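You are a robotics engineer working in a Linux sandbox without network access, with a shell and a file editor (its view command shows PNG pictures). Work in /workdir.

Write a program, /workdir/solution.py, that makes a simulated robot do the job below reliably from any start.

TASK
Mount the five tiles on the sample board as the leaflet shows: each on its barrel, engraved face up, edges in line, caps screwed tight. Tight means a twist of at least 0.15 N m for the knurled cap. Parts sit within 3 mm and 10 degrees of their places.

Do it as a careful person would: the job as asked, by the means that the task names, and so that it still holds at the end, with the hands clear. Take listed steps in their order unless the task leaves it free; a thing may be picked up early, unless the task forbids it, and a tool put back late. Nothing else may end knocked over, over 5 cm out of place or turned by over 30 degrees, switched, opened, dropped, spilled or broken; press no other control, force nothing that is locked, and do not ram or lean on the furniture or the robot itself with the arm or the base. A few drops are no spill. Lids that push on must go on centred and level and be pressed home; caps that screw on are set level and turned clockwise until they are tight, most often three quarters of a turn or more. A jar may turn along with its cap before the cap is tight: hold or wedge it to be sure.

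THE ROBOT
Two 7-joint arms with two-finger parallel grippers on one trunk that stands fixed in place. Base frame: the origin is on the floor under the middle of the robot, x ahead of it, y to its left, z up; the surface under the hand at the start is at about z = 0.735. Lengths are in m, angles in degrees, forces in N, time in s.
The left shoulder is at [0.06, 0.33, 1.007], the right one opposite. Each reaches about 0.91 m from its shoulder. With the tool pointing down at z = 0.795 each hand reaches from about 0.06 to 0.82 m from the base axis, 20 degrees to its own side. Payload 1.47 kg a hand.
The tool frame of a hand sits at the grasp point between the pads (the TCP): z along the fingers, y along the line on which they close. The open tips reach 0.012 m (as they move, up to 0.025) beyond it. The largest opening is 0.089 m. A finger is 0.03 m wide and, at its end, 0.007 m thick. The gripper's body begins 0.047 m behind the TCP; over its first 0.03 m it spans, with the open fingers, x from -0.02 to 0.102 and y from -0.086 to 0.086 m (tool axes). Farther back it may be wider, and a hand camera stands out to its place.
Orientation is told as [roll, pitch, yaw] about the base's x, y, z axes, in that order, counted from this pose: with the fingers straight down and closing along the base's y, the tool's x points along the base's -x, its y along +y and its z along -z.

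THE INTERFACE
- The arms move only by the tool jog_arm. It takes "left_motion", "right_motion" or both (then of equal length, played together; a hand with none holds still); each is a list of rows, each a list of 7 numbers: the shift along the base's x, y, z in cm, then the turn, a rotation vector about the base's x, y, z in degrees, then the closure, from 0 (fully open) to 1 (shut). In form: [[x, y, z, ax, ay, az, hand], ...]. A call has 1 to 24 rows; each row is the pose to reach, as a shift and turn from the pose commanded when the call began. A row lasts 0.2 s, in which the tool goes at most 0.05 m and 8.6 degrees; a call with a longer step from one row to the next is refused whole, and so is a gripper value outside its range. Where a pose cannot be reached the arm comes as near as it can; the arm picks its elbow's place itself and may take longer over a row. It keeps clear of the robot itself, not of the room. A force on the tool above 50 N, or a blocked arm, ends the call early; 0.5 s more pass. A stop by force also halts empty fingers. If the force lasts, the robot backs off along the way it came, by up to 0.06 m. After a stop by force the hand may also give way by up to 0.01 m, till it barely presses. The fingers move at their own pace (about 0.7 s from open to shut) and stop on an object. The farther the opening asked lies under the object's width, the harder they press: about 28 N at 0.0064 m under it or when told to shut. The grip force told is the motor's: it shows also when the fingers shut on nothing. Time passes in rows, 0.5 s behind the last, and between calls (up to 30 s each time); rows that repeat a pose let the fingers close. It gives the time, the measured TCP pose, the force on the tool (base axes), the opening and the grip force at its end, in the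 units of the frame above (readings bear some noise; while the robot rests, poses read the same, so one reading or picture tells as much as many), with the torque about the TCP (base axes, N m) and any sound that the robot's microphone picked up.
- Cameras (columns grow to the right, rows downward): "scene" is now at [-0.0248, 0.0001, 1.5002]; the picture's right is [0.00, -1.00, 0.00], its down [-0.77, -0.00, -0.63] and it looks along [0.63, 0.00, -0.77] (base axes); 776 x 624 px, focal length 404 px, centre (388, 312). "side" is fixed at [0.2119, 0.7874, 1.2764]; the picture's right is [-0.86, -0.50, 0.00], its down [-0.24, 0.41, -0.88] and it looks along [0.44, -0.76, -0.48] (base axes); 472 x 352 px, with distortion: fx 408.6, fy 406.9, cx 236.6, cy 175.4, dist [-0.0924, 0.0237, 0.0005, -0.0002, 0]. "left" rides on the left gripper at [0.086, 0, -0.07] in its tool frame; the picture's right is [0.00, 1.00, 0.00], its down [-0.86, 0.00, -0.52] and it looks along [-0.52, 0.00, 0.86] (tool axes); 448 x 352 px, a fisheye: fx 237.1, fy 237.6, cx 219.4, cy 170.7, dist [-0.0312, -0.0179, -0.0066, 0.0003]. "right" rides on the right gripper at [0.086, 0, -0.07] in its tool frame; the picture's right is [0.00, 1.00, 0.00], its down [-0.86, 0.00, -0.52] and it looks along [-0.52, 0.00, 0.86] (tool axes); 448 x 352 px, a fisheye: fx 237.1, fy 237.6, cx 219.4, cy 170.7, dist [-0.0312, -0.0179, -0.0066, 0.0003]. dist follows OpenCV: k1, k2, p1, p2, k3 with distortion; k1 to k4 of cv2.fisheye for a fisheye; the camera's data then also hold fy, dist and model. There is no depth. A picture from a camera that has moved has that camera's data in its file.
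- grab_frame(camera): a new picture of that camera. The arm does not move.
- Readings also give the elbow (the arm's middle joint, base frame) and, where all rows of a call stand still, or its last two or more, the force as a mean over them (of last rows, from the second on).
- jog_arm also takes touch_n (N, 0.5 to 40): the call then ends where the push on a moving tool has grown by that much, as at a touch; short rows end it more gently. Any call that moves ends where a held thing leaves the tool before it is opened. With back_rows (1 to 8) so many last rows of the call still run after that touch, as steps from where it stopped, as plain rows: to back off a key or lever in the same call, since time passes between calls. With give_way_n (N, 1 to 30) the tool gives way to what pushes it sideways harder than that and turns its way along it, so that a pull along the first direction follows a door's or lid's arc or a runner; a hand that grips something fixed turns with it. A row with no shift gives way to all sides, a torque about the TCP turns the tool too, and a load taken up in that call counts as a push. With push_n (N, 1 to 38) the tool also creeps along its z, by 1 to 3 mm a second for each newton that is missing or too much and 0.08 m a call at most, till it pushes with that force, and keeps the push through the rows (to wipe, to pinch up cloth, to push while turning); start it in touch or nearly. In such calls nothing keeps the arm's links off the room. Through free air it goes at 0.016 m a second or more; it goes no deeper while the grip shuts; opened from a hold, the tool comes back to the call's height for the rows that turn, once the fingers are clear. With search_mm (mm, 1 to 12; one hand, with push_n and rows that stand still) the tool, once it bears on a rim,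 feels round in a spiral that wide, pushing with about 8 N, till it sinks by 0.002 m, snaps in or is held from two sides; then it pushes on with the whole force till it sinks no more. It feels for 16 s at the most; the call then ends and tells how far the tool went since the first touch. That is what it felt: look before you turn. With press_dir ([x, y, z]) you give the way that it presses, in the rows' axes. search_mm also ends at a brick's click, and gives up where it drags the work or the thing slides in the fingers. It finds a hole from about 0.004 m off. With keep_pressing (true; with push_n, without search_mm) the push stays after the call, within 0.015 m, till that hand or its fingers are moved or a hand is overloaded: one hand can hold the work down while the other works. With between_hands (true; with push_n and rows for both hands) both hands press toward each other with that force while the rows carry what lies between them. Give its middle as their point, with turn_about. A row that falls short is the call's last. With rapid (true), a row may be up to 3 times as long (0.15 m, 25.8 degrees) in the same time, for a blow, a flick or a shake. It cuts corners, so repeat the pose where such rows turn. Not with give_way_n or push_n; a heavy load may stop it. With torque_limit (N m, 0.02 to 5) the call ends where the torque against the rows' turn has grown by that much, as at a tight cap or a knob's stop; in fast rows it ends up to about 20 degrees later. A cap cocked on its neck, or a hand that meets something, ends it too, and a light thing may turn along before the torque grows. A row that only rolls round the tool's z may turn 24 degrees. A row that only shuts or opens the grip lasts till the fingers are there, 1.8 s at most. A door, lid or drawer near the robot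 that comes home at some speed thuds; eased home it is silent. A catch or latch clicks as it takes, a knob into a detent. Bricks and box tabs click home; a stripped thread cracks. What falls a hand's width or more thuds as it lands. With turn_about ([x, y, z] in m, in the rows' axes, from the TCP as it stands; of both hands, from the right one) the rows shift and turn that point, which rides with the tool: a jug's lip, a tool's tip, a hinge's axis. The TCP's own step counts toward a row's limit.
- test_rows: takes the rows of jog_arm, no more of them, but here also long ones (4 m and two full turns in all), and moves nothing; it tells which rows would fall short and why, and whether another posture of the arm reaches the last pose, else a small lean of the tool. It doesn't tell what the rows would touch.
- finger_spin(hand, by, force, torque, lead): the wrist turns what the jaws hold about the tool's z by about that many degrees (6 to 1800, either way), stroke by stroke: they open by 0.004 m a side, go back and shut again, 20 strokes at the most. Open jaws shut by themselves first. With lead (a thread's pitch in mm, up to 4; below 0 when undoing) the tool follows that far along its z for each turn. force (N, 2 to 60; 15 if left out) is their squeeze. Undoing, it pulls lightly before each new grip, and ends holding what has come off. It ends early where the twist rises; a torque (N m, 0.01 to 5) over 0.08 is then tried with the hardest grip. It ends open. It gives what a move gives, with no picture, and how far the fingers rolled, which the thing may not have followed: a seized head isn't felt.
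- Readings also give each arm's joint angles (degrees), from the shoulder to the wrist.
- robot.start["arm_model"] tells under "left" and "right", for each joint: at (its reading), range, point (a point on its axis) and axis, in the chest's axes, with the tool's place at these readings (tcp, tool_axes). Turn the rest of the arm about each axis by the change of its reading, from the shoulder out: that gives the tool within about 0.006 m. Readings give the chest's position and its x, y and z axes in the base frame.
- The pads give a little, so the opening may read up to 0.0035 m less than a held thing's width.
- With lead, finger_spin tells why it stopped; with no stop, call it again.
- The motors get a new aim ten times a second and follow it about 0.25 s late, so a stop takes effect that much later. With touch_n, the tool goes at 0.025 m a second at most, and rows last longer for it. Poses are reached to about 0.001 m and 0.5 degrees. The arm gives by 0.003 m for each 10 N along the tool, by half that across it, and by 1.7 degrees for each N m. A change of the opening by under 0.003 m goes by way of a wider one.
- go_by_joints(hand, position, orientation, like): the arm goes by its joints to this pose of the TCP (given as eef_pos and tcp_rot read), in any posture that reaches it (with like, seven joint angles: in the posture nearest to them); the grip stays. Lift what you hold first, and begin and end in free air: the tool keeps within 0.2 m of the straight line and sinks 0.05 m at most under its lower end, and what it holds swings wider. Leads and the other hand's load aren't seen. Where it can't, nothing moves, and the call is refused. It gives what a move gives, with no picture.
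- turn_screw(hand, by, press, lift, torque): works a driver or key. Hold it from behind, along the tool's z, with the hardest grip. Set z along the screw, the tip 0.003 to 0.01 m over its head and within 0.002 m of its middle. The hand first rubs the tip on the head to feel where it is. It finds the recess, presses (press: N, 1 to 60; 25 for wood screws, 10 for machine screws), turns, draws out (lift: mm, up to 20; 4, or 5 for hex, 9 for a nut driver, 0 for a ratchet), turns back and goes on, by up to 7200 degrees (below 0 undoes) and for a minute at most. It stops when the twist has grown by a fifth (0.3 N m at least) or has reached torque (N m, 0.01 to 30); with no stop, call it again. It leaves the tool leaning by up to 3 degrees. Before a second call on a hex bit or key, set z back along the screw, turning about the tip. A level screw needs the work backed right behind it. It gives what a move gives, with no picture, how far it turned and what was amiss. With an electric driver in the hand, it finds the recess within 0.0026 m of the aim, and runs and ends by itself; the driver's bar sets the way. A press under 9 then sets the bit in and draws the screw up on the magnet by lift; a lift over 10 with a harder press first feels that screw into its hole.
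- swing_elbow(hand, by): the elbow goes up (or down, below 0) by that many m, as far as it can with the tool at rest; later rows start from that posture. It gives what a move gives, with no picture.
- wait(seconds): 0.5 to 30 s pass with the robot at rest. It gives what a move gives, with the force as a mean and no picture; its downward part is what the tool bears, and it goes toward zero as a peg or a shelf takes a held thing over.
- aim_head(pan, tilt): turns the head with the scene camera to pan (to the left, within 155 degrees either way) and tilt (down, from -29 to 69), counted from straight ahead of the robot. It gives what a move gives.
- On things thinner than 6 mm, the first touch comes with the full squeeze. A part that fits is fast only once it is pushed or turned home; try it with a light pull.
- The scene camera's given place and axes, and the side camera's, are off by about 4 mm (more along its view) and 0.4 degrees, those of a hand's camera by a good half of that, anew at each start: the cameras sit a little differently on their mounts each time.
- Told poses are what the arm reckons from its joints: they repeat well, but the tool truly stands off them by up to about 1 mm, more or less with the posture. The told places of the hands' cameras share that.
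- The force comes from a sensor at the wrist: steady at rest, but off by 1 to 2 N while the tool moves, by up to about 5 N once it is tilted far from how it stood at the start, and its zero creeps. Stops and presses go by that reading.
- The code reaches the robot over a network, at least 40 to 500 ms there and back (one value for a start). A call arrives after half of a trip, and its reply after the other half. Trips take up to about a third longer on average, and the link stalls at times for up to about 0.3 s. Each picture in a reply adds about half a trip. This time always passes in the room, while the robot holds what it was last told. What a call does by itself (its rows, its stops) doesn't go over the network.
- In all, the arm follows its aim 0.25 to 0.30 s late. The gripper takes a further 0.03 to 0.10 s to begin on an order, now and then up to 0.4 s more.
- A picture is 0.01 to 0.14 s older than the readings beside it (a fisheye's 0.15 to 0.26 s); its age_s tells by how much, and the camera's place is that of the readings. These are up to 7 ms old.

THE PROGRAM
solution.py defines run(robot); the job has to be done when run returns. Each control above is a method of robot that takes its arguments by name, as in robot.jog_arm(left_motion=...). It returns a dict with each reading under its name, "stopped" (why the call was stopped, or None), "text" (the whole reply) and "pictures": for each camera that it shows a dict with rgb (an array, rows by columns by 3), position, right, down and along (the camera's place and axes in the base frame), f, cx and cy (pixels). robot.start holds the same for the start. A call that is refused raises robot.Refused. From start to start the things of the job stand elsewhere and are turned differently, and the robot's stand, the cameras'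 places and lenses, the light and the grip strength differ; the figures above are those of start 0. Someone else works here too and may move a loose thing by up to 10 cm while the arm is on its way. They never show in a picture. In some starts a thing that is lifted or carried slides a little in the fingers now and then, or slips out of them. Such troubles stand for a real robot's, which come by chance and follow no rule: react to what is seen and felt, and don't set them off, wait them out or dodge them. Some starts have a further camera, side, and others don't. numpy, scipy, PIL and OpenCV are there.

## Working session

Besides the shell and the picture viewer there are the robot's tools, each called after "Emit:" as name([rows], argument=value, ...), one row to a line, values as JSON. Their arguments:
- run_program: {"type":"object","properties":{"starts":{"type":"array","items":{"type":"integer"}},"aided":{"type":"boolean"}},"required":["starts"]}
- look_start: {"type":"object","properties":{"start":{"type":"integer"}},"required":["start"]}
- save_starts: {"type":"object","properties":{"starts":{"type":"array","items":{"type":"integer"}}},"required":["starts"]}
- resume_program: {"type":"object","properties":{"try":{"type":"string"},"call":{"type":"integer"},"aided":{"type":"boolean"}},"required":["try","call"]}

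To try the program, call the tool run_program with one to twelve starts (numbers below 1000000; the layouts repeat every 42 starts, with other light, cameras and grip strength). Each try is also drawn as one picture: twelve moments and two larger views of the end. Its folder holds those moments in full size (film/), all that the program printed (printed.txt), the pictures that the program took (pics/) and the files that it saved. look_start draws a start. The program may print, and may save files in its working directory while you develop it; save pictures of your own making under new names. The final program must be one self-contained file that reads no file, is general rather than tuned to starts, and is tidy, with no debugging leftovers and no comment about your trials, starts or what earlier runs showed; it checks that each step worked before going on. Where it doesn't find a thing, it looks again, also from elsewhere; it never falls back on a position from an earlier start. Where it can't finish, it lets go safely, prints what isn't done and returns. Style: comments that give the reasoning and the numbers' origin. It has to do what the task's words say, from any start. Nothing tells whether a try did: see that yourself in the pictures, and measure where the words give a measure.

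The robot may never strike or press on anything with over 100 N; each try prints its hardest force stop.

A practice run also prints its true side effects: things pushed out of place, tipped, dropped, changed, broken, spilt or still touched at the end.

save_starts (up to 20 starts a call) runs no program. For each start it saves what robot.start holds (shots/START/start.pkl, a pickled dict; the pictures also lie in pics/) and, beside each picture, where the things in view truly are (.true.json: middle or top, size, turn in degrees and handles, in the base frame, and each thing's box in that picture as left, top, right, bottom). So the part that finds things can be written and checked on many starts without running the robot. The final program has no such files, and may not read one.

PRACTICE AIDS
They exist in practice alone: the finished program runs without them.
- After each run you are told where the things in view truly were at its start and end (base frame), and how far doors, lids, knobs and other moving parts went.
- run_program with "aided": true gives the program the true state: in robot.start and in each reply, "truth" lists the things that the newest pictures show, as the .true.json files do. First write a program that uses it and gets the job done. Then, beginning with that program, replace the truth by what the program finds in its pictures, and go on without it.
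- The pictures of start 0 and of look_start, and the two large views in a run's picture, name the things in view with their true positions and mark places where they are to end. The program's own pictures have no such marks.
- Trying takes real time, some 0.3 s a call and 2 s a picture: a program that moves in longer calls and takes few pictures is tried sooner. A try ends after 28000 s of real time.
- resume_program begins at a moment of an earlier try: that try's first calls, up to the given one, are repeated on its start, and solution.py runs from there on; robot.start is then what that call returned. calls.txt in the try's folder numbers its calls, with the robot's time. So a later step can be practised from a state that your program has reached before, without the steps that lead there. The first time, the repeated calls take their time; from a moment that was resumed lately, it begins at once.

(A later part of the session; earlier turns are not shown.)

Emit:
run_program(starts=[186,188,191,201,203,204,205,206,207,180,184,171], aided=true)

```text
start 186: the program ran to its end; ended at 1153 s after 798 calls; force stops 0; side effects: none; picture: runs/025_start186/film.png
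truly, at the start (base frame, m): grey sample board middle [0.61, 0.08, 0.763], turned -90.0 degrees; short barrel middle [0.593, 0.317, 0.742], turned -143.0 degrees; white tile middle [0.746, 0.189, 0.739], turned -47.0 degrees; tall barrel middle [0.416, 0.07, 0.749], turned -46.0 degrees; red tile middle [0.472, 0.411, 0.739], turned 84.0 degrees; short barrel middle [0.5, -0.043, 0.742], turned 23.0 degrees; beige tile middle [0.747, -0.144, 0.739], turned 108.0 degrees; tall barrel middle [0.831, -0.154, 0.749], turned -130.0 degrees; teal tile middle [0.453, 0.16, 0.739], turned -55.0 degrees; short barrel middle [0.468, -0.142, 0.742], turned 153.0 degrees; black tile middle [0.471, -0.366, 0.739], turned 111.0 degrees; knurled cap middle [0.724, 0.366, 0.742], turned -164.0 degrees; knurled cap middle [0.671, 0.393, 0.742], turned -9.0 degrees; knurled cap middle [0.429, -0.076, 0.742], turned 179.0 degrees; knurled cap middle [0.483, 0.023, 0.742], turned 169.0 degrees; knurled cap middle [0.637, -0.172, 0.742], turned 47.0 degrees
truly, at the end (base frame, m): grey sample board middle [0.61, 0.081, 0.763], turned -90.0 degrees; short barrel middle [0.6, 0.205, 0.756], turned -75.0 degrees; white tile middle [0.6, 0.206, 0.767], turned -30.0 degrees; tall barrel middle [0.637, 0.143, 0.763], turned -24.0 degrees; red tile middle [0.637, 0.144, 0.781], turned 29.0 degrees; short barrel middle [0.601, 0.081, 0.756], turned 64.0 degrees; beige tile middle [0.601, 0.081, 0.767], turned 153.0 degrees; tall barrel middle [0.637, 0.019, 0.763], turned -142.0 degrees; teal tile middle [0.637, 0.02, 0.781], turned -30.0 degrees; short barrel middle [0.601, -0.043, 0.756], turned -159.0 degrees; black tile middle [0.601, -0.042, 0.767], turned 150.0 degrees; knurled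 cap middle [0.6, 0.205, 0.782], turned -137.0 degrees; knurled cap middle [0.637, 0.019, 0.796], turned 44.0 degrees; knurled cap middle [0.601, -0.043, 0.782], turned -134.0 degrees; knurled cap middle [0.601, 0.081, 0.782], turned 163.0 degrees; knurled cap middle [0.637, 0.143, 0.796], turned -58.0 degrees

start 188: the program ran to its end; ended at 1851 s after 1049 calls; force stops 1, the hardest at 50 N; side effects: none; picture: runs/025_start188/film.png
truly, at the start (base frame, m): grey sample board middle [0.647, 0.031, 0.763], turned -77.0 degrees; short barrel middle [0.553, 0.267, 0.742], turned -25.0 degrees; white tile middle [0.498, 0.203, 0.739], turned -89.0 degrees; tall barrel middle [0.814, 0.199, 0.749], turned 16.0 degrees; red tile middle [0.596, 0.415, 0.739], turned 169.0 degrees; short barrel middle [0.724, -0.257, 0.742], turned 26.0 degrees; beige tile middle [0.487, -0.484, 0.739], turned -61.0 degrees; tall barrel middle [0.509, -0.027, 0.749], turned -81.0 degrees; teal tile middle [0.647, 0.267, 0.739], turned 96.0 degrees; short barrel middle [0.759, -0.342, 0.742], turned -7.0 degrees; black tile middle [0.606, -0.237, 0.739], turned 122.0 degrees; knurled cap middle [0.797, 0.13, 0.742], turned -32.0 degrees; knurled cap middle [0.543, 0.342, 0.742], turned -143.0 degrees; knurled cap middle [0.701, -0.313, 0.742], turned -48.0 degrees; knurled cap middle [0.675, -0.491, 0.742], turned 157.0 degrees; knurled cap middle [0.604, -0.348, 0.742], turned -123.0 degrees
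truly, at the end (base frame, m): grey sample board middle [0.646, 0.03, 0.763], turned -77.0 degrees; short barrel middle [0.61, 0.148, 0.756], turned -16.0 degrees; white tile middle [0.61, 0.148, 0.767], turned -76.0 degrees; tall barrel middle [0.687, -0.024, 0.763], turned -33.0 degrees; red tile middle [0.659, 0.096, 0.781], turned 163.0 degrees; short barrel middle [0.638, 0.028, 0.756], turned 32.0 degrees; beige tile middle [0.638, 0.028, 0.767], turned -17.0 degrees; tall barrel middle [0.659, 0.097, 0.763], turned -30.0 degrees; teal tile middle [0.687, -0.025, 0.781], turned 167.0 degrees; short barrel middle [0.666, -0.093, 0.756], turned -6.0 degrees; black tile middle [0.666, -0.093, 0.767], turned 163.0 degrees; knurled cap middle [0.659, 0.096, 0.796], turned -29.0 degrees; knurled cap middle [0.687, -0.024, 0.796], turned -53.0 degrees; knurled cap middle [0.61, 0.149, 0.782], turned 30.0 degrees; knurled cap middle [0.665, -0.093, 0.782], turned 178.0 degrees; knurled cap middle [0.638, 0.028, 0.782], turned -127.0 degrees

start 191: the program ran to its end; ended at 1391 s after 830 calls; force stops 0; side effects: none; picture: runs/025_start191/film.png
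truly, at the start (base frame, m): grey sample board middle [0.538, 0.096, 0.763], turned -172.0 degrees; short barrel middle [0.391, 0.414, 0.742], turned -27.0 degrees; white tile middle [0.468, 0.399, 0.739], turned 67.0 degrees; tall barrel middle [0.689, 0.37, 0.749], turned 71.0 degrees; red tile middle [0.585, 0.434, 0.739], turned -62.0 degrees; short barrel middle [0.574, -0.236, 0.742], turned -58.0 degrees; beige tile middle [0.463, -0.372, 0.739], turned -56.0 degrees; tall barrel middle [0.436, -0.128, 0.749], turned 117.0 degrees; teal tile middle [0.396, 0.552, 0.739], turned -42.0 degrees; short barrel middle [0.433, -0.034, 0.742], turned 144.0 degrees; black tile middle [0.609, -0.077, 0.739], turned -8.0 degrees; knurled cap middle [0.528, 0.278, 0.742], turned 93.0 degrees; knurled cap middle [0.663, 0.558, 0.742], turned -78.0 degrees; knurled cap middle [0.691, -0.092, 0.742], turned 44.0 degrees; knurled cap middle [0.413, -0.188, 0.742], turned -8.0 degrees; knurled cap middle [0.48, -0.039, 0.742], turned -120.0 degrees
truly, at the end (base frame, m): grey sample board middle [0.538, 0.096, 0.763], turned -172.0 degrees; short barrel middle [0.537, 0.105, 0.756], turned -99.0 degrees; white tile middle [0.66, 0.124, 0.767], turned 10.0 degrees; tall barrel middle [0.481, 0.061, 0.763], turned 39.0 degrees; red tile middle [0.604, 0.079, 0.781], turned -112.0 degrees; short barrel middle [0.414, 0.087, 0.756], turned 30.0 degrees; beige tile middle [0.537, 0.105, 0.767], turned -51.0 degrees; tall barrel middle [0.604, 0.079, 0.763], turned -172.0 degrees; teal tile middle [0.481, 0.061, 0.781], turned -51.0 degrees; short barrel middle [0.66, 0.123, 0.756], turned 107.0 degrees; black tile middle [0.414, 0.087, 0.767], turned 8.0 degrees; knurled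 cap middle [0.537, 0.105, 0.782], turned -6.0 degrees; knurled cap middle [0.604, 0.079, 0.796], turned -127.0 degrees; knurled cap middle [0.481, 0.06, 0.796], turned 121.0 degrees; knurled cap middle [0.414, 0.087, 0.782], turned -35.0 degrees; knurled cap middle [0.66, 0.123, 0.782], turned 22.0 degrees

start 201: the program ran to its end; ended at 1551 s after 935 calls; force stops 0; side effects: none; picture: runs/025_start201/film.png
truly, at the start (base frame, m): grey sample board middle [0.558, 0.109, 0.763], turned -94.0 degrees; short barrel middle [0.469, 0.425, 0.742], turned 23.0 degrees; white tile middle [0.424, 0.627, 0.739], turned -162.0 degrees; tall barrel middle [0.438, 0.366, 0.749], turned -154.0 degrees; red tile middle [0.622, 0.537, 0.739], turned 4.0 degrees; short barrel middle [0.709, -0.076, 0.742], turned 129.0 degrees; beige tile middle [0.7, 0.113, 0.739], turned 52.0 degrees; tall barrel middle [0.496, -0.369, 0.749], turned -34.0 degrees; teal tile middle [0.393, 0.286, 0.739], turned -67.0 degrees; short barrel middle [0.378, -0.006, 0.742], turned -73.0 degrees; black tile middle [0.443, -0.128, 0.739], turned -158.0 degrees; knurled cap middle [0.55, 0.455, 0.742], turned -97.0 degrees; knurled cap middle [0.682, 0.359, 0.742], turned -10.0 degrees; knurled cap middle [0.672, -0.188, 0.742], turned -124.0 degrees; knurled cap middle [0.449, 0.076, 0.742], turned 96.0 degrees; knurled cap middle [0.559, -0.299, 0.742], turned -31.0 degrees
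truly, at the end (base frame, m): grey sample board middle [0.558, 0.107, 0.763], turned -94.0 degrees; short barrel middle [0.558, 0.231, 0.756], turned 8.0 degrees; white tile middle [0.557, 0.231, 0.767], turned 146.0 degrees; tall barrel middle [0.589, 0.166, 0.763], turned -157.0 degrees; red tile middle [0.589, 0.166, 0.781], turned -34.0 degrees; short barrel middle [0.541, -0.017, 0.756], turned 121.0 degrees; beige tile middle [0.549, 0.107, 0.767], turned 86.0 degrees; tall barrel middle [0.581, 0.043, 0.763], turned 45.0 degrees; teal tile middle [0.581, 0.043, 0.781], turned 86.0 degrees; short barrel middle [0.549, 0.108, 0.756], turned -13.0 degrees; black tile middle [0.541, -0.017, 0.767], turned -154.0 degrees; knurled cap middle [0.581, 0.043, 0.796], turned -138.0 degrees; knurled cap middle [0.541, -0.016, 0.782], turned 11.0 degrees; knurled cap middle [0.549, 0.107, 0.782], turned -139.0 degrees; knurled cap middle [0.557, 0.231, 0.782], turned 128.0 degrees; knurled cap middle [0.589, 0.167, 0.796], turned 165.0 degrees

start 203: the program ran to its end; ended at 2073 s after 1326 calls; force stops 0; side effects: none; picture: runs/025_start203/film.png
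truly, at the start (base frame, m): grey sample board middle [0.614, 0.073, 0.763], turned -90.0 degrees; short barrel middle [0.635, 0.29, 0.742], turned 55.0 degrees; white tile middle [0.73, 0.277, 0.739], turned -85.0 degrees; tall barrel middle [0.49, 0.378, 0.749], turned -91.0 degrees; red tile middle [0.622, 0.446, 0.739], turned 154.0 degrees; short barrel middle [0.579, -0.159, 0.742], turned -72.0 degrees; beige tile middle [0.572, -0.416, 0.739], turned -54.0 degrees; tall barrel middle [0.488, 0.075, 0.749], turned -77.0 degrees; teal tile middle [0.472, 0.214, 0.739], turned 22.0 degrees; short barrel middle [0.637, -0.306, 0.742], turned 155.0 degrees; black tile middle [0.436, -0.266, 0.739], turned -85.0 degrees; knurled cap middle [0.448, 0.458, 0.742], turned -78.0 degrees; knurled cap middle [0.63, 0.514, 0.742], turned -70.0 degrees; knurled cap middle [0.508, -0.155, 0.742], turned 87.0 degrees; knurled cap middle [0.492, 0.02, 0.742], turned 19.0 degrees; knurled cap middle [0.419, 0.018, 0.742], turned -159.0 degrees
truly, at the end (base frame, m): grey sample board middle [0.613, 0.071, 0.763], turned -90.0 degrees; short barrel middle [0.604, 0.195, 0.756], turned 57.0 degrees; white tile middle [0.603, 0.195, 0.767], turned -89.0 degrees; tall barrel middle [0.64, 0.01, 0.763], turned -80.0 degrees; red tile middle [0.64, 0.134, 0.781], turned 151.0 degrees; short barrel middle [0.604, 0.071, 0.756], turned -89.0 degrees; beige tile middle [0.604, 0.071, 0.767], turned -29.0 degrees; tall barrel middle [0.64, 0.133, 0.763], turned -46.0 degrees; teal tile middle [0.64, 0.009, 0.781], turned 30.0 degrees; short barrel middle [0.605, -0.052, 0.756], turned 148.0 degrees; black tile middle [0.605, -0.053, 0.767], turned -90.0 degrees; knurled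 cap middle [0.605, -0.053, 0.782], turned -99.0 degrees; knurled cap middle [0.618, 0.139, 0.756], turned -62.0 degrees; knurled cap middle [0.604, 0.071, 0.782], turned 58.0 degrees; knurled cap middle [0.64, 0.133, 0.796], turned -75.0 degrees; knurled cap middle [0.603, 0.195, 0.782], turned -118.0 degrees

start 204: the program ran to its end; ended at 1179 s after 737 calls; force stops 0; side effects: none; picture: runs/025_start204/film.png
truly, at the start (base frame, m): grey sample board middle [0.613, -0.001, 0.763], turned -90.0 degrees; short barrel middle [0.575, 0.442, 0.742], turned -114.0 degrees; white tile middle [0.385, 0.211, 0.739], turned 30.0 degrees; tall barrel middle [0.364, 0.409, 0.749], turned 171.0 degrees; red tile middle [0.747, 0.422, 0.739], turned 149.0 degrees; short barrel middle [0.457, -0.26, 0.742], turned -80.0 degrees; beige tile middle [0.57, -0.359, 0.739], turned 156.0 degrees; tall barrel middle [0.711, -0.169, 0.749], turned -179.0 degrees; teal tile middle [0.467, 0.074, 0.739], turned -127.0 degrees; short barrel middle [0.702, -0.219, 0.742], turned 83.0 degrees; black tile middle [0.604, -0.247, 0.739], turned -1.0 degrees; knurled cap middle [0.52, 0.248, 0.742], turned 35.0 degrees; knurled cap middle [0.46, 0.329, 0.742], turned -20.0 degrees; knurled cap middle [0.601, -0.486, 0.742], turned -87.0 degrees; knurled cap middle [0.433, -0.092, 0.742], turned -114.0 degrees; knurled cap middle [0.818, -0.296, 0.742], turned 68.0 degrees
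truly, at the end (base frame, m): grey sample board middle [0.613, -0.003, 0.763], turned -90.0 degrees; short barrel middle [0.604, -0.003, 0.756], turned -36.0 degrees; white tile middle [0.604, 0.121, 0.767], turned -30.0 degrees; tall barrel middle [0.64, -0.065, 0.763], turned 156.0 degrees; red tile middle [0.64, 0.059, 0.781], turned 90.0 degrees; short barrel middle [0.605, -0.127, 0.756], turned -23.0 degrees; beige tile middle [0.604, -0.003, 0.767], turned -149.0 degrees; tall barrel middle [0.64, 0.059, 0.763], turned -179.0 degrees; teal tile middle [0.64, -0.066, 0.781], turned -150.0 degrees; short barrel middle [0.604, 0.121, 0.756], turned 74.0 degrees; black tile middle [0.605, -0.127, 0.767], turned 31.0 degrees; knurled cap middle [0.604, -0.003, 0.782], turned 49.0 degrees; knurled cap middle [0.64, 0.059, 0.796], turned 14.0 degrees; knurled cap middle [0.604, -0.127, 0.782], turned -105.0 degrees; knurled cap middle [0.604, 0.121, 0.782], turned -146.0 degrees; knurled cap middle [0.64, -0.065, 0.796], turned 66.0 degrees

start 205: the program ran to its end; ended at 2846 s after 1838 calls; force stops 0; side effects: none; picture: runs/025_start205/film.png
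truly, at the start (base frame, m): grey sample board middle [0.557, 0.118, 0.763], turned -12.0 degrees; short barrel middle [0.556, 0.481, 0.742], turned 71.0 degrees; white tile middle [0.683, 0.462, 0.739], turned 96.0 degrees; tall barrel middle [0.702, 0.26, 0.749], turned 108.0 degrees; red tile middle [0.572, 0.586, 0.739], turned -137.0 degrees; short barrel middle [0.672, -0.054, 0.742], turned 83.0 degrees; beige tile middle [0.678, -0.164, 0.739], turned 175.0 degrees; tall barrel middle [0.59, -0.28, 0.749], turned 45.0 degrees; teal tile middle [0.483, 0.462, 0.739], turned 50.0 degrees; short barrel middle [0.584, -0.371, 0.742], turned 88.0 degrees; black tile middle [0.563, -0.206, 0.739], turned 142.0 degrees; knurled cap middle [0.43, 0.549, 0.742], turned 71.0 degrees; knurled cap middle [0.49, 0.302, 0.742], turned -123.0 degrees; knurled cap middle [0.416, -0.105, 0.742], turned -166.0 degrees; knurled cap middle [0.61, -0.017, 0.742], turned 150.0 degrees; knurled cap middle [0.418, -0.38, 0.742], turned -136.0 degrees
truly, at the end (base frame, m): grey sample board middle [0.553, 0.123, 0.763], turned -13.0 degrees; short barrel middle [0.552, 0.115, 0.756], turned -50.0 degrees; white tile middle [0.43, 0.143, 0.767], turned -12.0 degrees; tall barrel middle [0.499, 0.164, 0.763], turned 2.0 degrees; red tile middle [0.499, 0.163, 0.781], turned -73.0 degrees; short barrel middle [0.431, 0.143, 0.756], turned 33.0 degrees; beige tile middle [0.551, 0.115, 0.767], turned -134.0 degrees; tall barrel middle [0.62, 0.136, 0.763], turned -2.0 degrees; teal tile middle [0.62, 0.136, 0.781], turned -13.0 degrees; short barrel middle [0.672, 0.086, 0.756], turned 50.0 degrees; black tile middle [0.672, 0.086, 0.767], turned 108.0 degrees; knurled cap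 middle [0.499, 0.164, 0.792], turned 57.0 degrees; knurled cap middle [0.672, 0.086, 0.778], turned -26.0 degrees; knurled cap middle [0.551, 0.115, 0.778], turned -147.0 degrees; knurled cap middle [0.431, 0.143, 0.778], turned 111.0 degrees; knurled cap middle [0.62, 0.135, 0.795], turned 45.0 degrees

start 206: the program ran to its end; ended at 2099 s after 1379 calls; force stops 0; side effects: none; picture: runs/025_start206/film.png
truly, at the start (base frame, m): grey sample board middle [0.61, 0.03, 0.763], turned -90.0 degrees; short barrel middle [0.571, 0.233, 0.742], turned -9.0 degrees; white tile middle [0.498, 0.317, 0.739], turned 46.0 degrees; tall barrel middle [0.62, 0.323, 0.749], turned 75.0 degrees; red tile middle [0.634, 0.497, 0.739], turned -81.0 degrees; short barrel middle [0.509, -0.154, 0.742], turned -123.0 degrees; beige tile middle [0.458, -0.406, 0.739], turned 7.0 degrees; tall barrel middle [0.421, -0.211, 0.749], turned 173.0 degrees; teal tile middle [0.734, 0.052, 0.739], turned -75.0 degrees; short barrel middle [0.687, -0.413, 0.742], turned 82.0 degrees; black tile middle [0.545, -0.295, 0.739], turned -21.0 degrees; knurled cap middle [0.486, 0.154, 0.742], turned -53.0 degrees; knurled cap middle [0.465, 0.416, 0.742], turned -110.0 degrees; knurled cap middle [0.437, -0.002, 0.742], turned -85.0 degrees; knurled cap middle [0.75, -0.157, 0.742], turned -78.0 degrees; knurled cap middle [0.466, -0.27, 0.742], turned 21.0 degrees
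truly, at the end (base frame, m): grey sample board middle [0.603, 0.032, 0.763], turned -89.0 degrees; short barrel middle [0.593, 0.156, 0.756], turned 8.0 degrees; white tile middle [0.593, 0.156, 0.767], turned 91.0 degrees; tall barrel middle [0.63, 0.094, 0.763], turned 76.0 degrees; red tile middle [0.63, 0.094, 0.781], turned -150.0 degrees; short barrel middle [0.595, 0.032, 0.756], turned -105.0 degrees; beige tile middle [0.595, 0.032, 0.767], turned 31.0 degrees; tall barrel middle [0.631, -0.03, 0.763], turned 38.0 degrees; teal tile middle [0.631, -0.029, 0.781], turned -89.0 degrees; short barrel middle [0.596, -0.092, 0.756], turned 91.0 degrees; black tile middle [0.596, -0.092, 0.767], turned 31.0 degrees; knurled cap middle [0.593, 0.156, 0.778], turned -57.0 degrees; knurled cap middle [0.594, 0.032, 0.778], turned -142.0 degrees; knurled cap middle [0.631, -0.03, 0.792], turned -151.0 degrees; knurled cap middle [0.596, -0.092, 0.778], turned -117.0 degrees; knurled cap middle [0.63, 0.094, 0.792], turned 157.0 degrees

start 207: the program ran to its end; ended at 2325 s after 1295 calls; force stops 0; side effects: none; picture: runs/025_start207/film.png
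truly, at the start (base frame, m): grey sample board middle [0.517, -0.008, 0.763], turned -91.0 degrees; short barrel middle [0.428, 0.207, 0.742], turned -4.0 degrees; white tile middle [0.626, 0.22, 0.739], turned 14.0 degrees; tall barrel middle [0.331, -0.021, 0.749], turned 155.0 degrees; red tile middle [0.566, 0.41, 0.739], turned -37.0 degrees; short barrel middle [0.437, -0.265, 0.742], turned 77.0 degrees; beige tile middle [0.357, -0.123, 0.739], turned -153.0 degrees; tall barrel middle [0.557, -0.229, 0.749], turned -90.0 degrees; teal tile middle [0.338, 0.185, 0.739], turned 79.0 degrees; short barrel middle [0.653, -0.436, 0.742], turned -104.0 degrees; black tile middle [0.595, -0.326, 0.739], turned 96.0 degrees; knurled cap middle [0.391, 0.312, 0.742], turned -51.0 degrees; knurled cap middle [0.682, 0.304, 0.742], turned -20.0 degrees; knurled cap middle [0.369, -0.287, 0.742], turned 77.0 degrees; knurled cap middle [0.511, -0.341, 0.742], turned 63.0 degrees; knurled cap middle [0.556, -0.494, 0.742], turned -30.0 degrees
truly, at the end (base frame, m): grey sample board middle [0.516, -0.011, 0.763], turned -92.0 degrees; short barrel middle [0.512, 0.113, 0.756], turned 13.0 degrees; white tile middle [0.512, 0.113, 0.767], turned -33.0 degrees; tall barrel middle [0.545, 0.05, 0.763], turned 103.0 degrees; red tile middle [0.546, 0.05, 0.781], turned -153.0 degrees; short barrel middle [0.507, -0.011, 0.756], turned 132.0 degrees; beige tile middle [0.507, -0.011, 0.767], turned -32.0 degrees; tall barrel middle [0.541, -0.074, 0.763], turned -106.0 degrees; teal tile middle [0.541, -0.074, 0.781], turned 28.0 degrees; short barrel middle [0.503, -0.135, 0.756], turned -96.0 degrees; black tile middle [0.502, -0.135, 0.767], turned -152.0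 degrees; knurled cap middle [0.541, -0.074, 0.792], turned -146.0 degrees; knurled cap middle [0.503, -0.135, 0.778], turned -45.0 degrees; knurled cap middle [0.511, 0.113, 0.778], turned 44.0 degrees; knurled cap middle [0.507, -0.011, 0.778], turned 43.0 degrees; knurled cap middle [0.545, 0.05, 0.792], turned -23.0 degrees

start 180: the program ran to its end; ended at 1139 s after 757 calls; force stops 0; side effects: none; picture: runs/025_start180/film.png
truly, at the start (base frame, m): grey sample board middle [0.467, 0.081, 0.763], turned -163.0 degrees; short barrel middle [0.641, 0.53, 0.742], turned 156.0 degrees; white tile middle [0.459, 0.501, 0.739], turned -150.0 degrees; tall barrel middle [0.456, 0.382, 0.749], turned 93.0 degrees; red tile middle [0.572, 0.488, 0.739], turned -167.0 degrees; short barrel middle [0.556, -0.228, 0.742], turned -168.0 degrees; beige tile middle [0.535, -0.376, 0.739], turned -74.0 degrees; tall barrel middle [0.424, -0.116, 0.749], turned -21.0 degrees; teal tile middle [0.426, 0.26, 0.739], turned 149.0 degrees; short barrel middle [0.64, -0.179, 0.742], turned -160.0 degrees; black tile middle [0.523, -0.119, 0.739], turned -1.0 degrees; knurled cap middle [0.658, 0.253, 0.742], turned 102.0 degrees; knurled cap middle [0.353, 0.333, 0.742], turned 117.0 degrees; knurled cap middle [0.319, -0.196, 0.742], turned -90.0 degrees; knurled cap middle [0.341, -0.089, 0.742], turned -65.0 degrees; knurled cap middle [0.607, -0.083, 0.742], turned 17.0 degrees
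truly, at the end (base frame, m):

start 184: the program ran to its end; ended at 1952 s after 1191 calls; force stops 0; side effects: none; picture: runs/025_start184/film.png
truly, at the start (base frame, m): grey sample board middle [0.592, 0.186, 0.763], turned 91.0 degrees; short barrel middle [0.394, 0.309, 0.742], turned -126.0 degrees; white tile middle [0.66, 0.503, 0.739], turned -58.0 degrees; tall barrel middle [0.508, 0.44, 0.749], turned -2.0 degrees; red tile middle [0.404, 0.377, 0.739], turned -89.0 degrees; short barrel middle [0.522, -0.355, 0.742], turned -41.0 degrees; beige tile middle [0.452, -0.152, 0.739], turned -19.0 degrees; tall barrel middle [0.562, -0.029, 0.749], turned 13.0 degrees; teal tile middle [0.436, 0.487, 0.739], turned 174.0 degrees; short barrel middle [0.444, -0.251, 0.742], turned 40.0 degrees; black tile middle [0.608, -0.333, 0.739], turned 160.0 degrees; knurled cap middle [0.393, 0.178, 0.742], turned -88.0 degrees; knurled cap middle [0.501, 0.629, 0.742], turned -176.0 degrees; knurled cap middle [0.467, -0.021, 0.742], turned 65.0 degrees; knurled cap middle [0.646, -0.187, 0.742], turned 159.0 degrees; knurled cap middle [0.482, 0.106, 0.742], turned -75.0 degrees
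truly, at the end (base frame, m): grey sample board middle [0.593, 0.188, 0.763], turned 90.0 degrees; short barrel middle [0.602, 0.064, 0.756], turned -122.0 degrees; white tile middle [0.603, 0.064, 0.767], turned -90.0 degrees; tall barrel middle [0.566, 0.25, 0.763], turned -16.0 degrees; red tile middle [0.567, 0.126, 0.781], turned -151.0 degrees; short barrel middle [0.602, 0.312, 0.756], turned 26.0 degrees; beige tile middle [0.603, 0.188, 0.767], turned 30.0 degrees; tall barrel middle [0.567, 0.126, 0.763], turned 48.0 degrees; teal tile middle [0.566, 0.25, 0.781], turned 150.0 degrees; short barrel middle [0.603, 0.188, 0.756], turned 97.0 degrees; black tile middle [0.602, 0.312, 0.767], turned 150.0 degrees; knurled cap middle [0.602, 0.312, 0.778], turned -85.0 degrees; knurled cap middle [0.602, 0.064, 0.778], turned 117.0 degrees; knurled cap middle [0.566, 0.126, 0.795], turned -127.0 degrees; knurled cap middle [0.566, 0.25, 0.792], turned -176.0 degrees; knurled cap middle [0.602, 0.188, 0.778], turned -70.0 degrees

start 171: the program ran to its end; ended at 1756 s after 1156 calls; force stops 0; side effects: none; picture: runs/025_start171/film.png
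truly, at the start (base frame, m): grey sample board middle [0.507, 0.095, 0.763], turned -86.0 degrees; short barrel middle [0.473, 0.364, 0.742], turned -70.0 degrees; white tile middle [0.438, 0.537, 0.739], turned 5.0 degrees; tall barrel middle [0.486, 0.458, 0.749], turned 137.0 degrees; red tile middle [0.66, 0.413, 0.739], turned 122.0 degrees; short barrel middle [0.367, -0.146, 0.742], turned 85.0 degrees; beige tile middle [0.526, -0.401, 0.739], turned -140.0 degrees; tall barrel middle [0.387, 0.019, 0.749], turned 80.0 degrees; teal tile middle [0.351, 0.122, 0.739], turned -81.0 degrees; short barrel middle [0.32, -0.154, 0.742], turned 164.0 degrees; black tile middle [0.538, -0.234, 0.739], turned 173.0 degrees; knurled cap middle [0.351, 0.194, 0.742], turned 178.0 degrees; knurled cap middle [0.479, 0.317, 0.742], turned 163.0 degrees; knurled cap middle [0.456, -0.323, 0.742], turned -95.0 degrees; knurled cap middle [0.407, -0.339, 0.742], turned 16.0 degrees; knurled cap middle [0.504, -0.17, 0.742], turned 21.0 degrees
truly, at the end (base frame, m): grey sample board middle [0.503, 0.086, 0.763], turned -87.0 degrees; short barrel middle [0.488, 0.21, 0.756], turned -12.0 degrees; white tile middle [0.488, 0.209, 0.767], turned -87.0 degrees; tall barrel middle [0.533, 0.026, 0.763], turned 123.0 degrees; red tile middle [0.527, 0.149, 0.781], turned 33.0 degrees; short barrel middle [0.495, 0.086, 0.756], turned 125.0 degrees; beige tile middle [0.495, 0.086, 0.767], turned -87.0 degrees; tall barrel middle [0.527, 0.15, 0.763], turned 127.0 degrees; teal tile middle [0.533, 0.026, 0.781], turned -87.0 degrees; short barrel middle [0.5, -0.038, 0.756], turned -132.0 degrees; black tile middle [0.5, -0.038, 0.767], turned -147.0 degrees; knurled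 cap middle [0.494, 0.086, 0.778], turned 175.0 degrees; knurled cap middle [0.488, 0.21, 0.778], turned 140.0 degrees; knurled cap middle [0.527, 0.15, 0.792], turned 137.0 degrees; knurled cap middle [0.533, 0.026, 0.792], turned 166.0 degrees; knurled cap middle [0.5, -0.038, 0.778], turned 45.0 degrees
```

```bash
cd /workdir; ls; ls runs | tail -15; wc -l src/*.py; cat dev/ev.sh; tail -30 runs/025_start180/printed.txt | cut -c1-200
```

```text
__pycache__
build.sh
dev
leaf.py
lib.py
mont.py
pics
runs
shots
solution.py
src
src_v1
src_v2
start0
summ.py
v
024_start202
024_start203
024_start204
025_start171
025_start180
025_start184
025_start186
025_start188
025_start191
025_start201
025_start203
025_start204
025_start205
025_start206
025_start207
  166 src/a_base.py
   69 src/b_fit.py
   45 src/b_prism.py
  217 src/c_see.py
   35 src/c_stray.py
  215 src/d_arm.py
  168 src/e_bench.py
  127 src/f_screw.py
  570 src/g_job.py
   22 src/z_dbg.py
 1634 total
#!/bin/sh
# events of a run: ev.sh RUN [from-time] [to-time]
grep -v '^   \.' /workdir/runs/$1/printed.txt | grep -v -E '^[0-9.]+ (track|SEAT|SEEN|INSERT|STEP|turn|look|pick|EXAMINE|calib|stock)|^Setback|  round|  tile |^ *$' | awk -v a=${2:-0} -v b=${3:-99999} '!(/stray/ && match($0,/score [0-9.]+/) && substr($0,RSTART+6,RLENGTH-6)+0<0.42) && (!($1+0>0) || ($1+0>=a && $1+0<=b))' | cut -c1-${W:-175}
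   . 1105.9 l jog 2 {} [0.4825 0.3802 0.8354] h7 l-21.9 w0.0669 F [-0.2, 1.2, -1.1] Mz 0.08 J7 1.9 
   . 1107.1 l jog 3 {} [0.4822 0.3801 0.9298] h7 l-21.9 w0.0669 F [0.0, 0.9, -0.7] Mz 0.06 J7 1.1 
   . 1108.9 l park [0.2500 0.5201 0.9998] h90 l-0.1 w0.0669 F [-0.2, 0.9, -0.3] Mz 0.01 J7 45.2 
1108.9 STEP (red, red)
   . 1112.1 l jog 12 {} [0.4009 0.3701 0.8655] h7 l0.2 w0.0669 F [-0.2, 1.0, -0.2] Mz 0.01 J7 -2.1 
   . 1114.2 l jog 3 {} [0.4797 0.3802 0.8361] h7 l0.0 w0.0669 F [-0.6, 1.0, -0.4] Mz 0.01 J7 0.7 
1114.2   tile red [0.48 0.38 7.09] agree 0.976 168 raised 0.533 lines 0.010 marks 0.035
1114.2 look red [0.4800 0.3800] -> None ((red, [0.4797 0.3808]))
   . 1116.6 l jog 4 {} [0.4122 0.4318 0.8660] h7 l11.9 w0.0890 F [-0.5, 0.9, -0.2] Mz -0.01 J7 -13.0 
   . 1118.1 l jog 4 {} [0.4262 0.3130 0.8650] h7 l11.8 w0.0890 F [-0.4, 1.0, -0.1] Mz -0.01 J7 6.9 
   . 1119.4 l jog 3 {} [0.4430 0.3761 0.8650] h7 l12.1 w0.0890 F [-0.5, 0.7, 0.0] Mz -0.01 J7 -2.8 
1119.4 EXAMINE red [0.4800 0.3800] 3
1119.4   tile red [0.48 0.38 7.24] agree 0.968 252 raised -0.361 lines 0.001 marks 0.013
1119.4 GRASP left red [0.4796 0.3803] 0.735 [-0.0000 -0.0000 -1.0000] swing 0.404 lean -22 width 0.054 gap 0.036
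   . 1121.5 l jog 6 {} [0.4825 0.3805 0.8408] h7 l-21.9 w0.0678 F [-0.1, 1.1, -0.7] Mz 0.08 J7 2.2 
   . 1125.5 l jog 16 {'touch_n': 4} [0.4828 0.3802 0.7630] h7 l-21.9 w0.0678 F [0.1, 0.9, -0.3] Mz 0.07 J7 3.1 
   . 1127.2 l jog 1 {} [0.4826 0.3803 0.7629] h7 l-21.9 w0.0541 F [0.2, 1.1, -0.4] Mz 0.07 J7 3.1 
   . 1128.2 l jog 2 {} [0.4819 0.3801 0.8356] h7 l-22.1 w0.0541 F [0.1, 1.3, -1.4] Mz 0.09 J7 2.6 
1128.2 SETBACK no free spot on the table
Setback: no free spot on the table
   . 1129.5 l jog 2 {} [0.4837 0.3804 0.8366] h7 l-22.0 w0.0541 F [0.2, 1.3, -0.6] Mz 0.09 J7 2.6 
   . 1130.5 l jog 2 {} [0.4832 0.3805 0.8011] h7 l-21.8 w0.0541 F [0.4, 1.2, -0.9] Mz 0.09 J7 2.6 
   . 1133.5 l jog 11 {'touch_n': 5} [0.4829 0.3807 0.7629] h7 l-21.8 w0.0541 F [0.3, 1.2, 0.1] Mz 0.08 J7 3.0 stopped in row 11 (left hand): the force on the tool changed by as much as was asked; the 
1133.5 put down red [0.4800 0.3800] lean -22 above 1.958 [-14.50 26.80 8.10 116.10 -4.00 59.20 3.00]  the force on the tool changed by as muc
   . 1134.5 l jog 1 {} [0.4828 0.3807 0.7629] h7 l-21.8 w0.0669 F [0.0, 1.1, -0.4] Mz 0.08 J7 3.0 
   . 1135.5 l jog 2 {} [0.4826 0.3803 0.8351] h7 l-21.8 w0.0669 F [-0.2, 1.2, -1.1] Mz 0.07 J7 2.1 
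   . 1136.7 l jog 3 {} [0.4830 0.3801 0.9303] h7 l-21.8 w0.0669 F [-0.2, 1.2, -0.4] Mz 0.09 J7 1.6 
   . 1138.5 l park [0.2503 0.5199 0.9998] h90 l0.0 w0.0669 F [-0.3, 0.5, -0.2] Mz 0.01 J7 45.4 
Not done: red tile, teal tile, cap for the white tile, cap for the beige tile, cap for the black tile, cap for the red tile, cap for the teal tile
                                                                                                                                                                                                        
```

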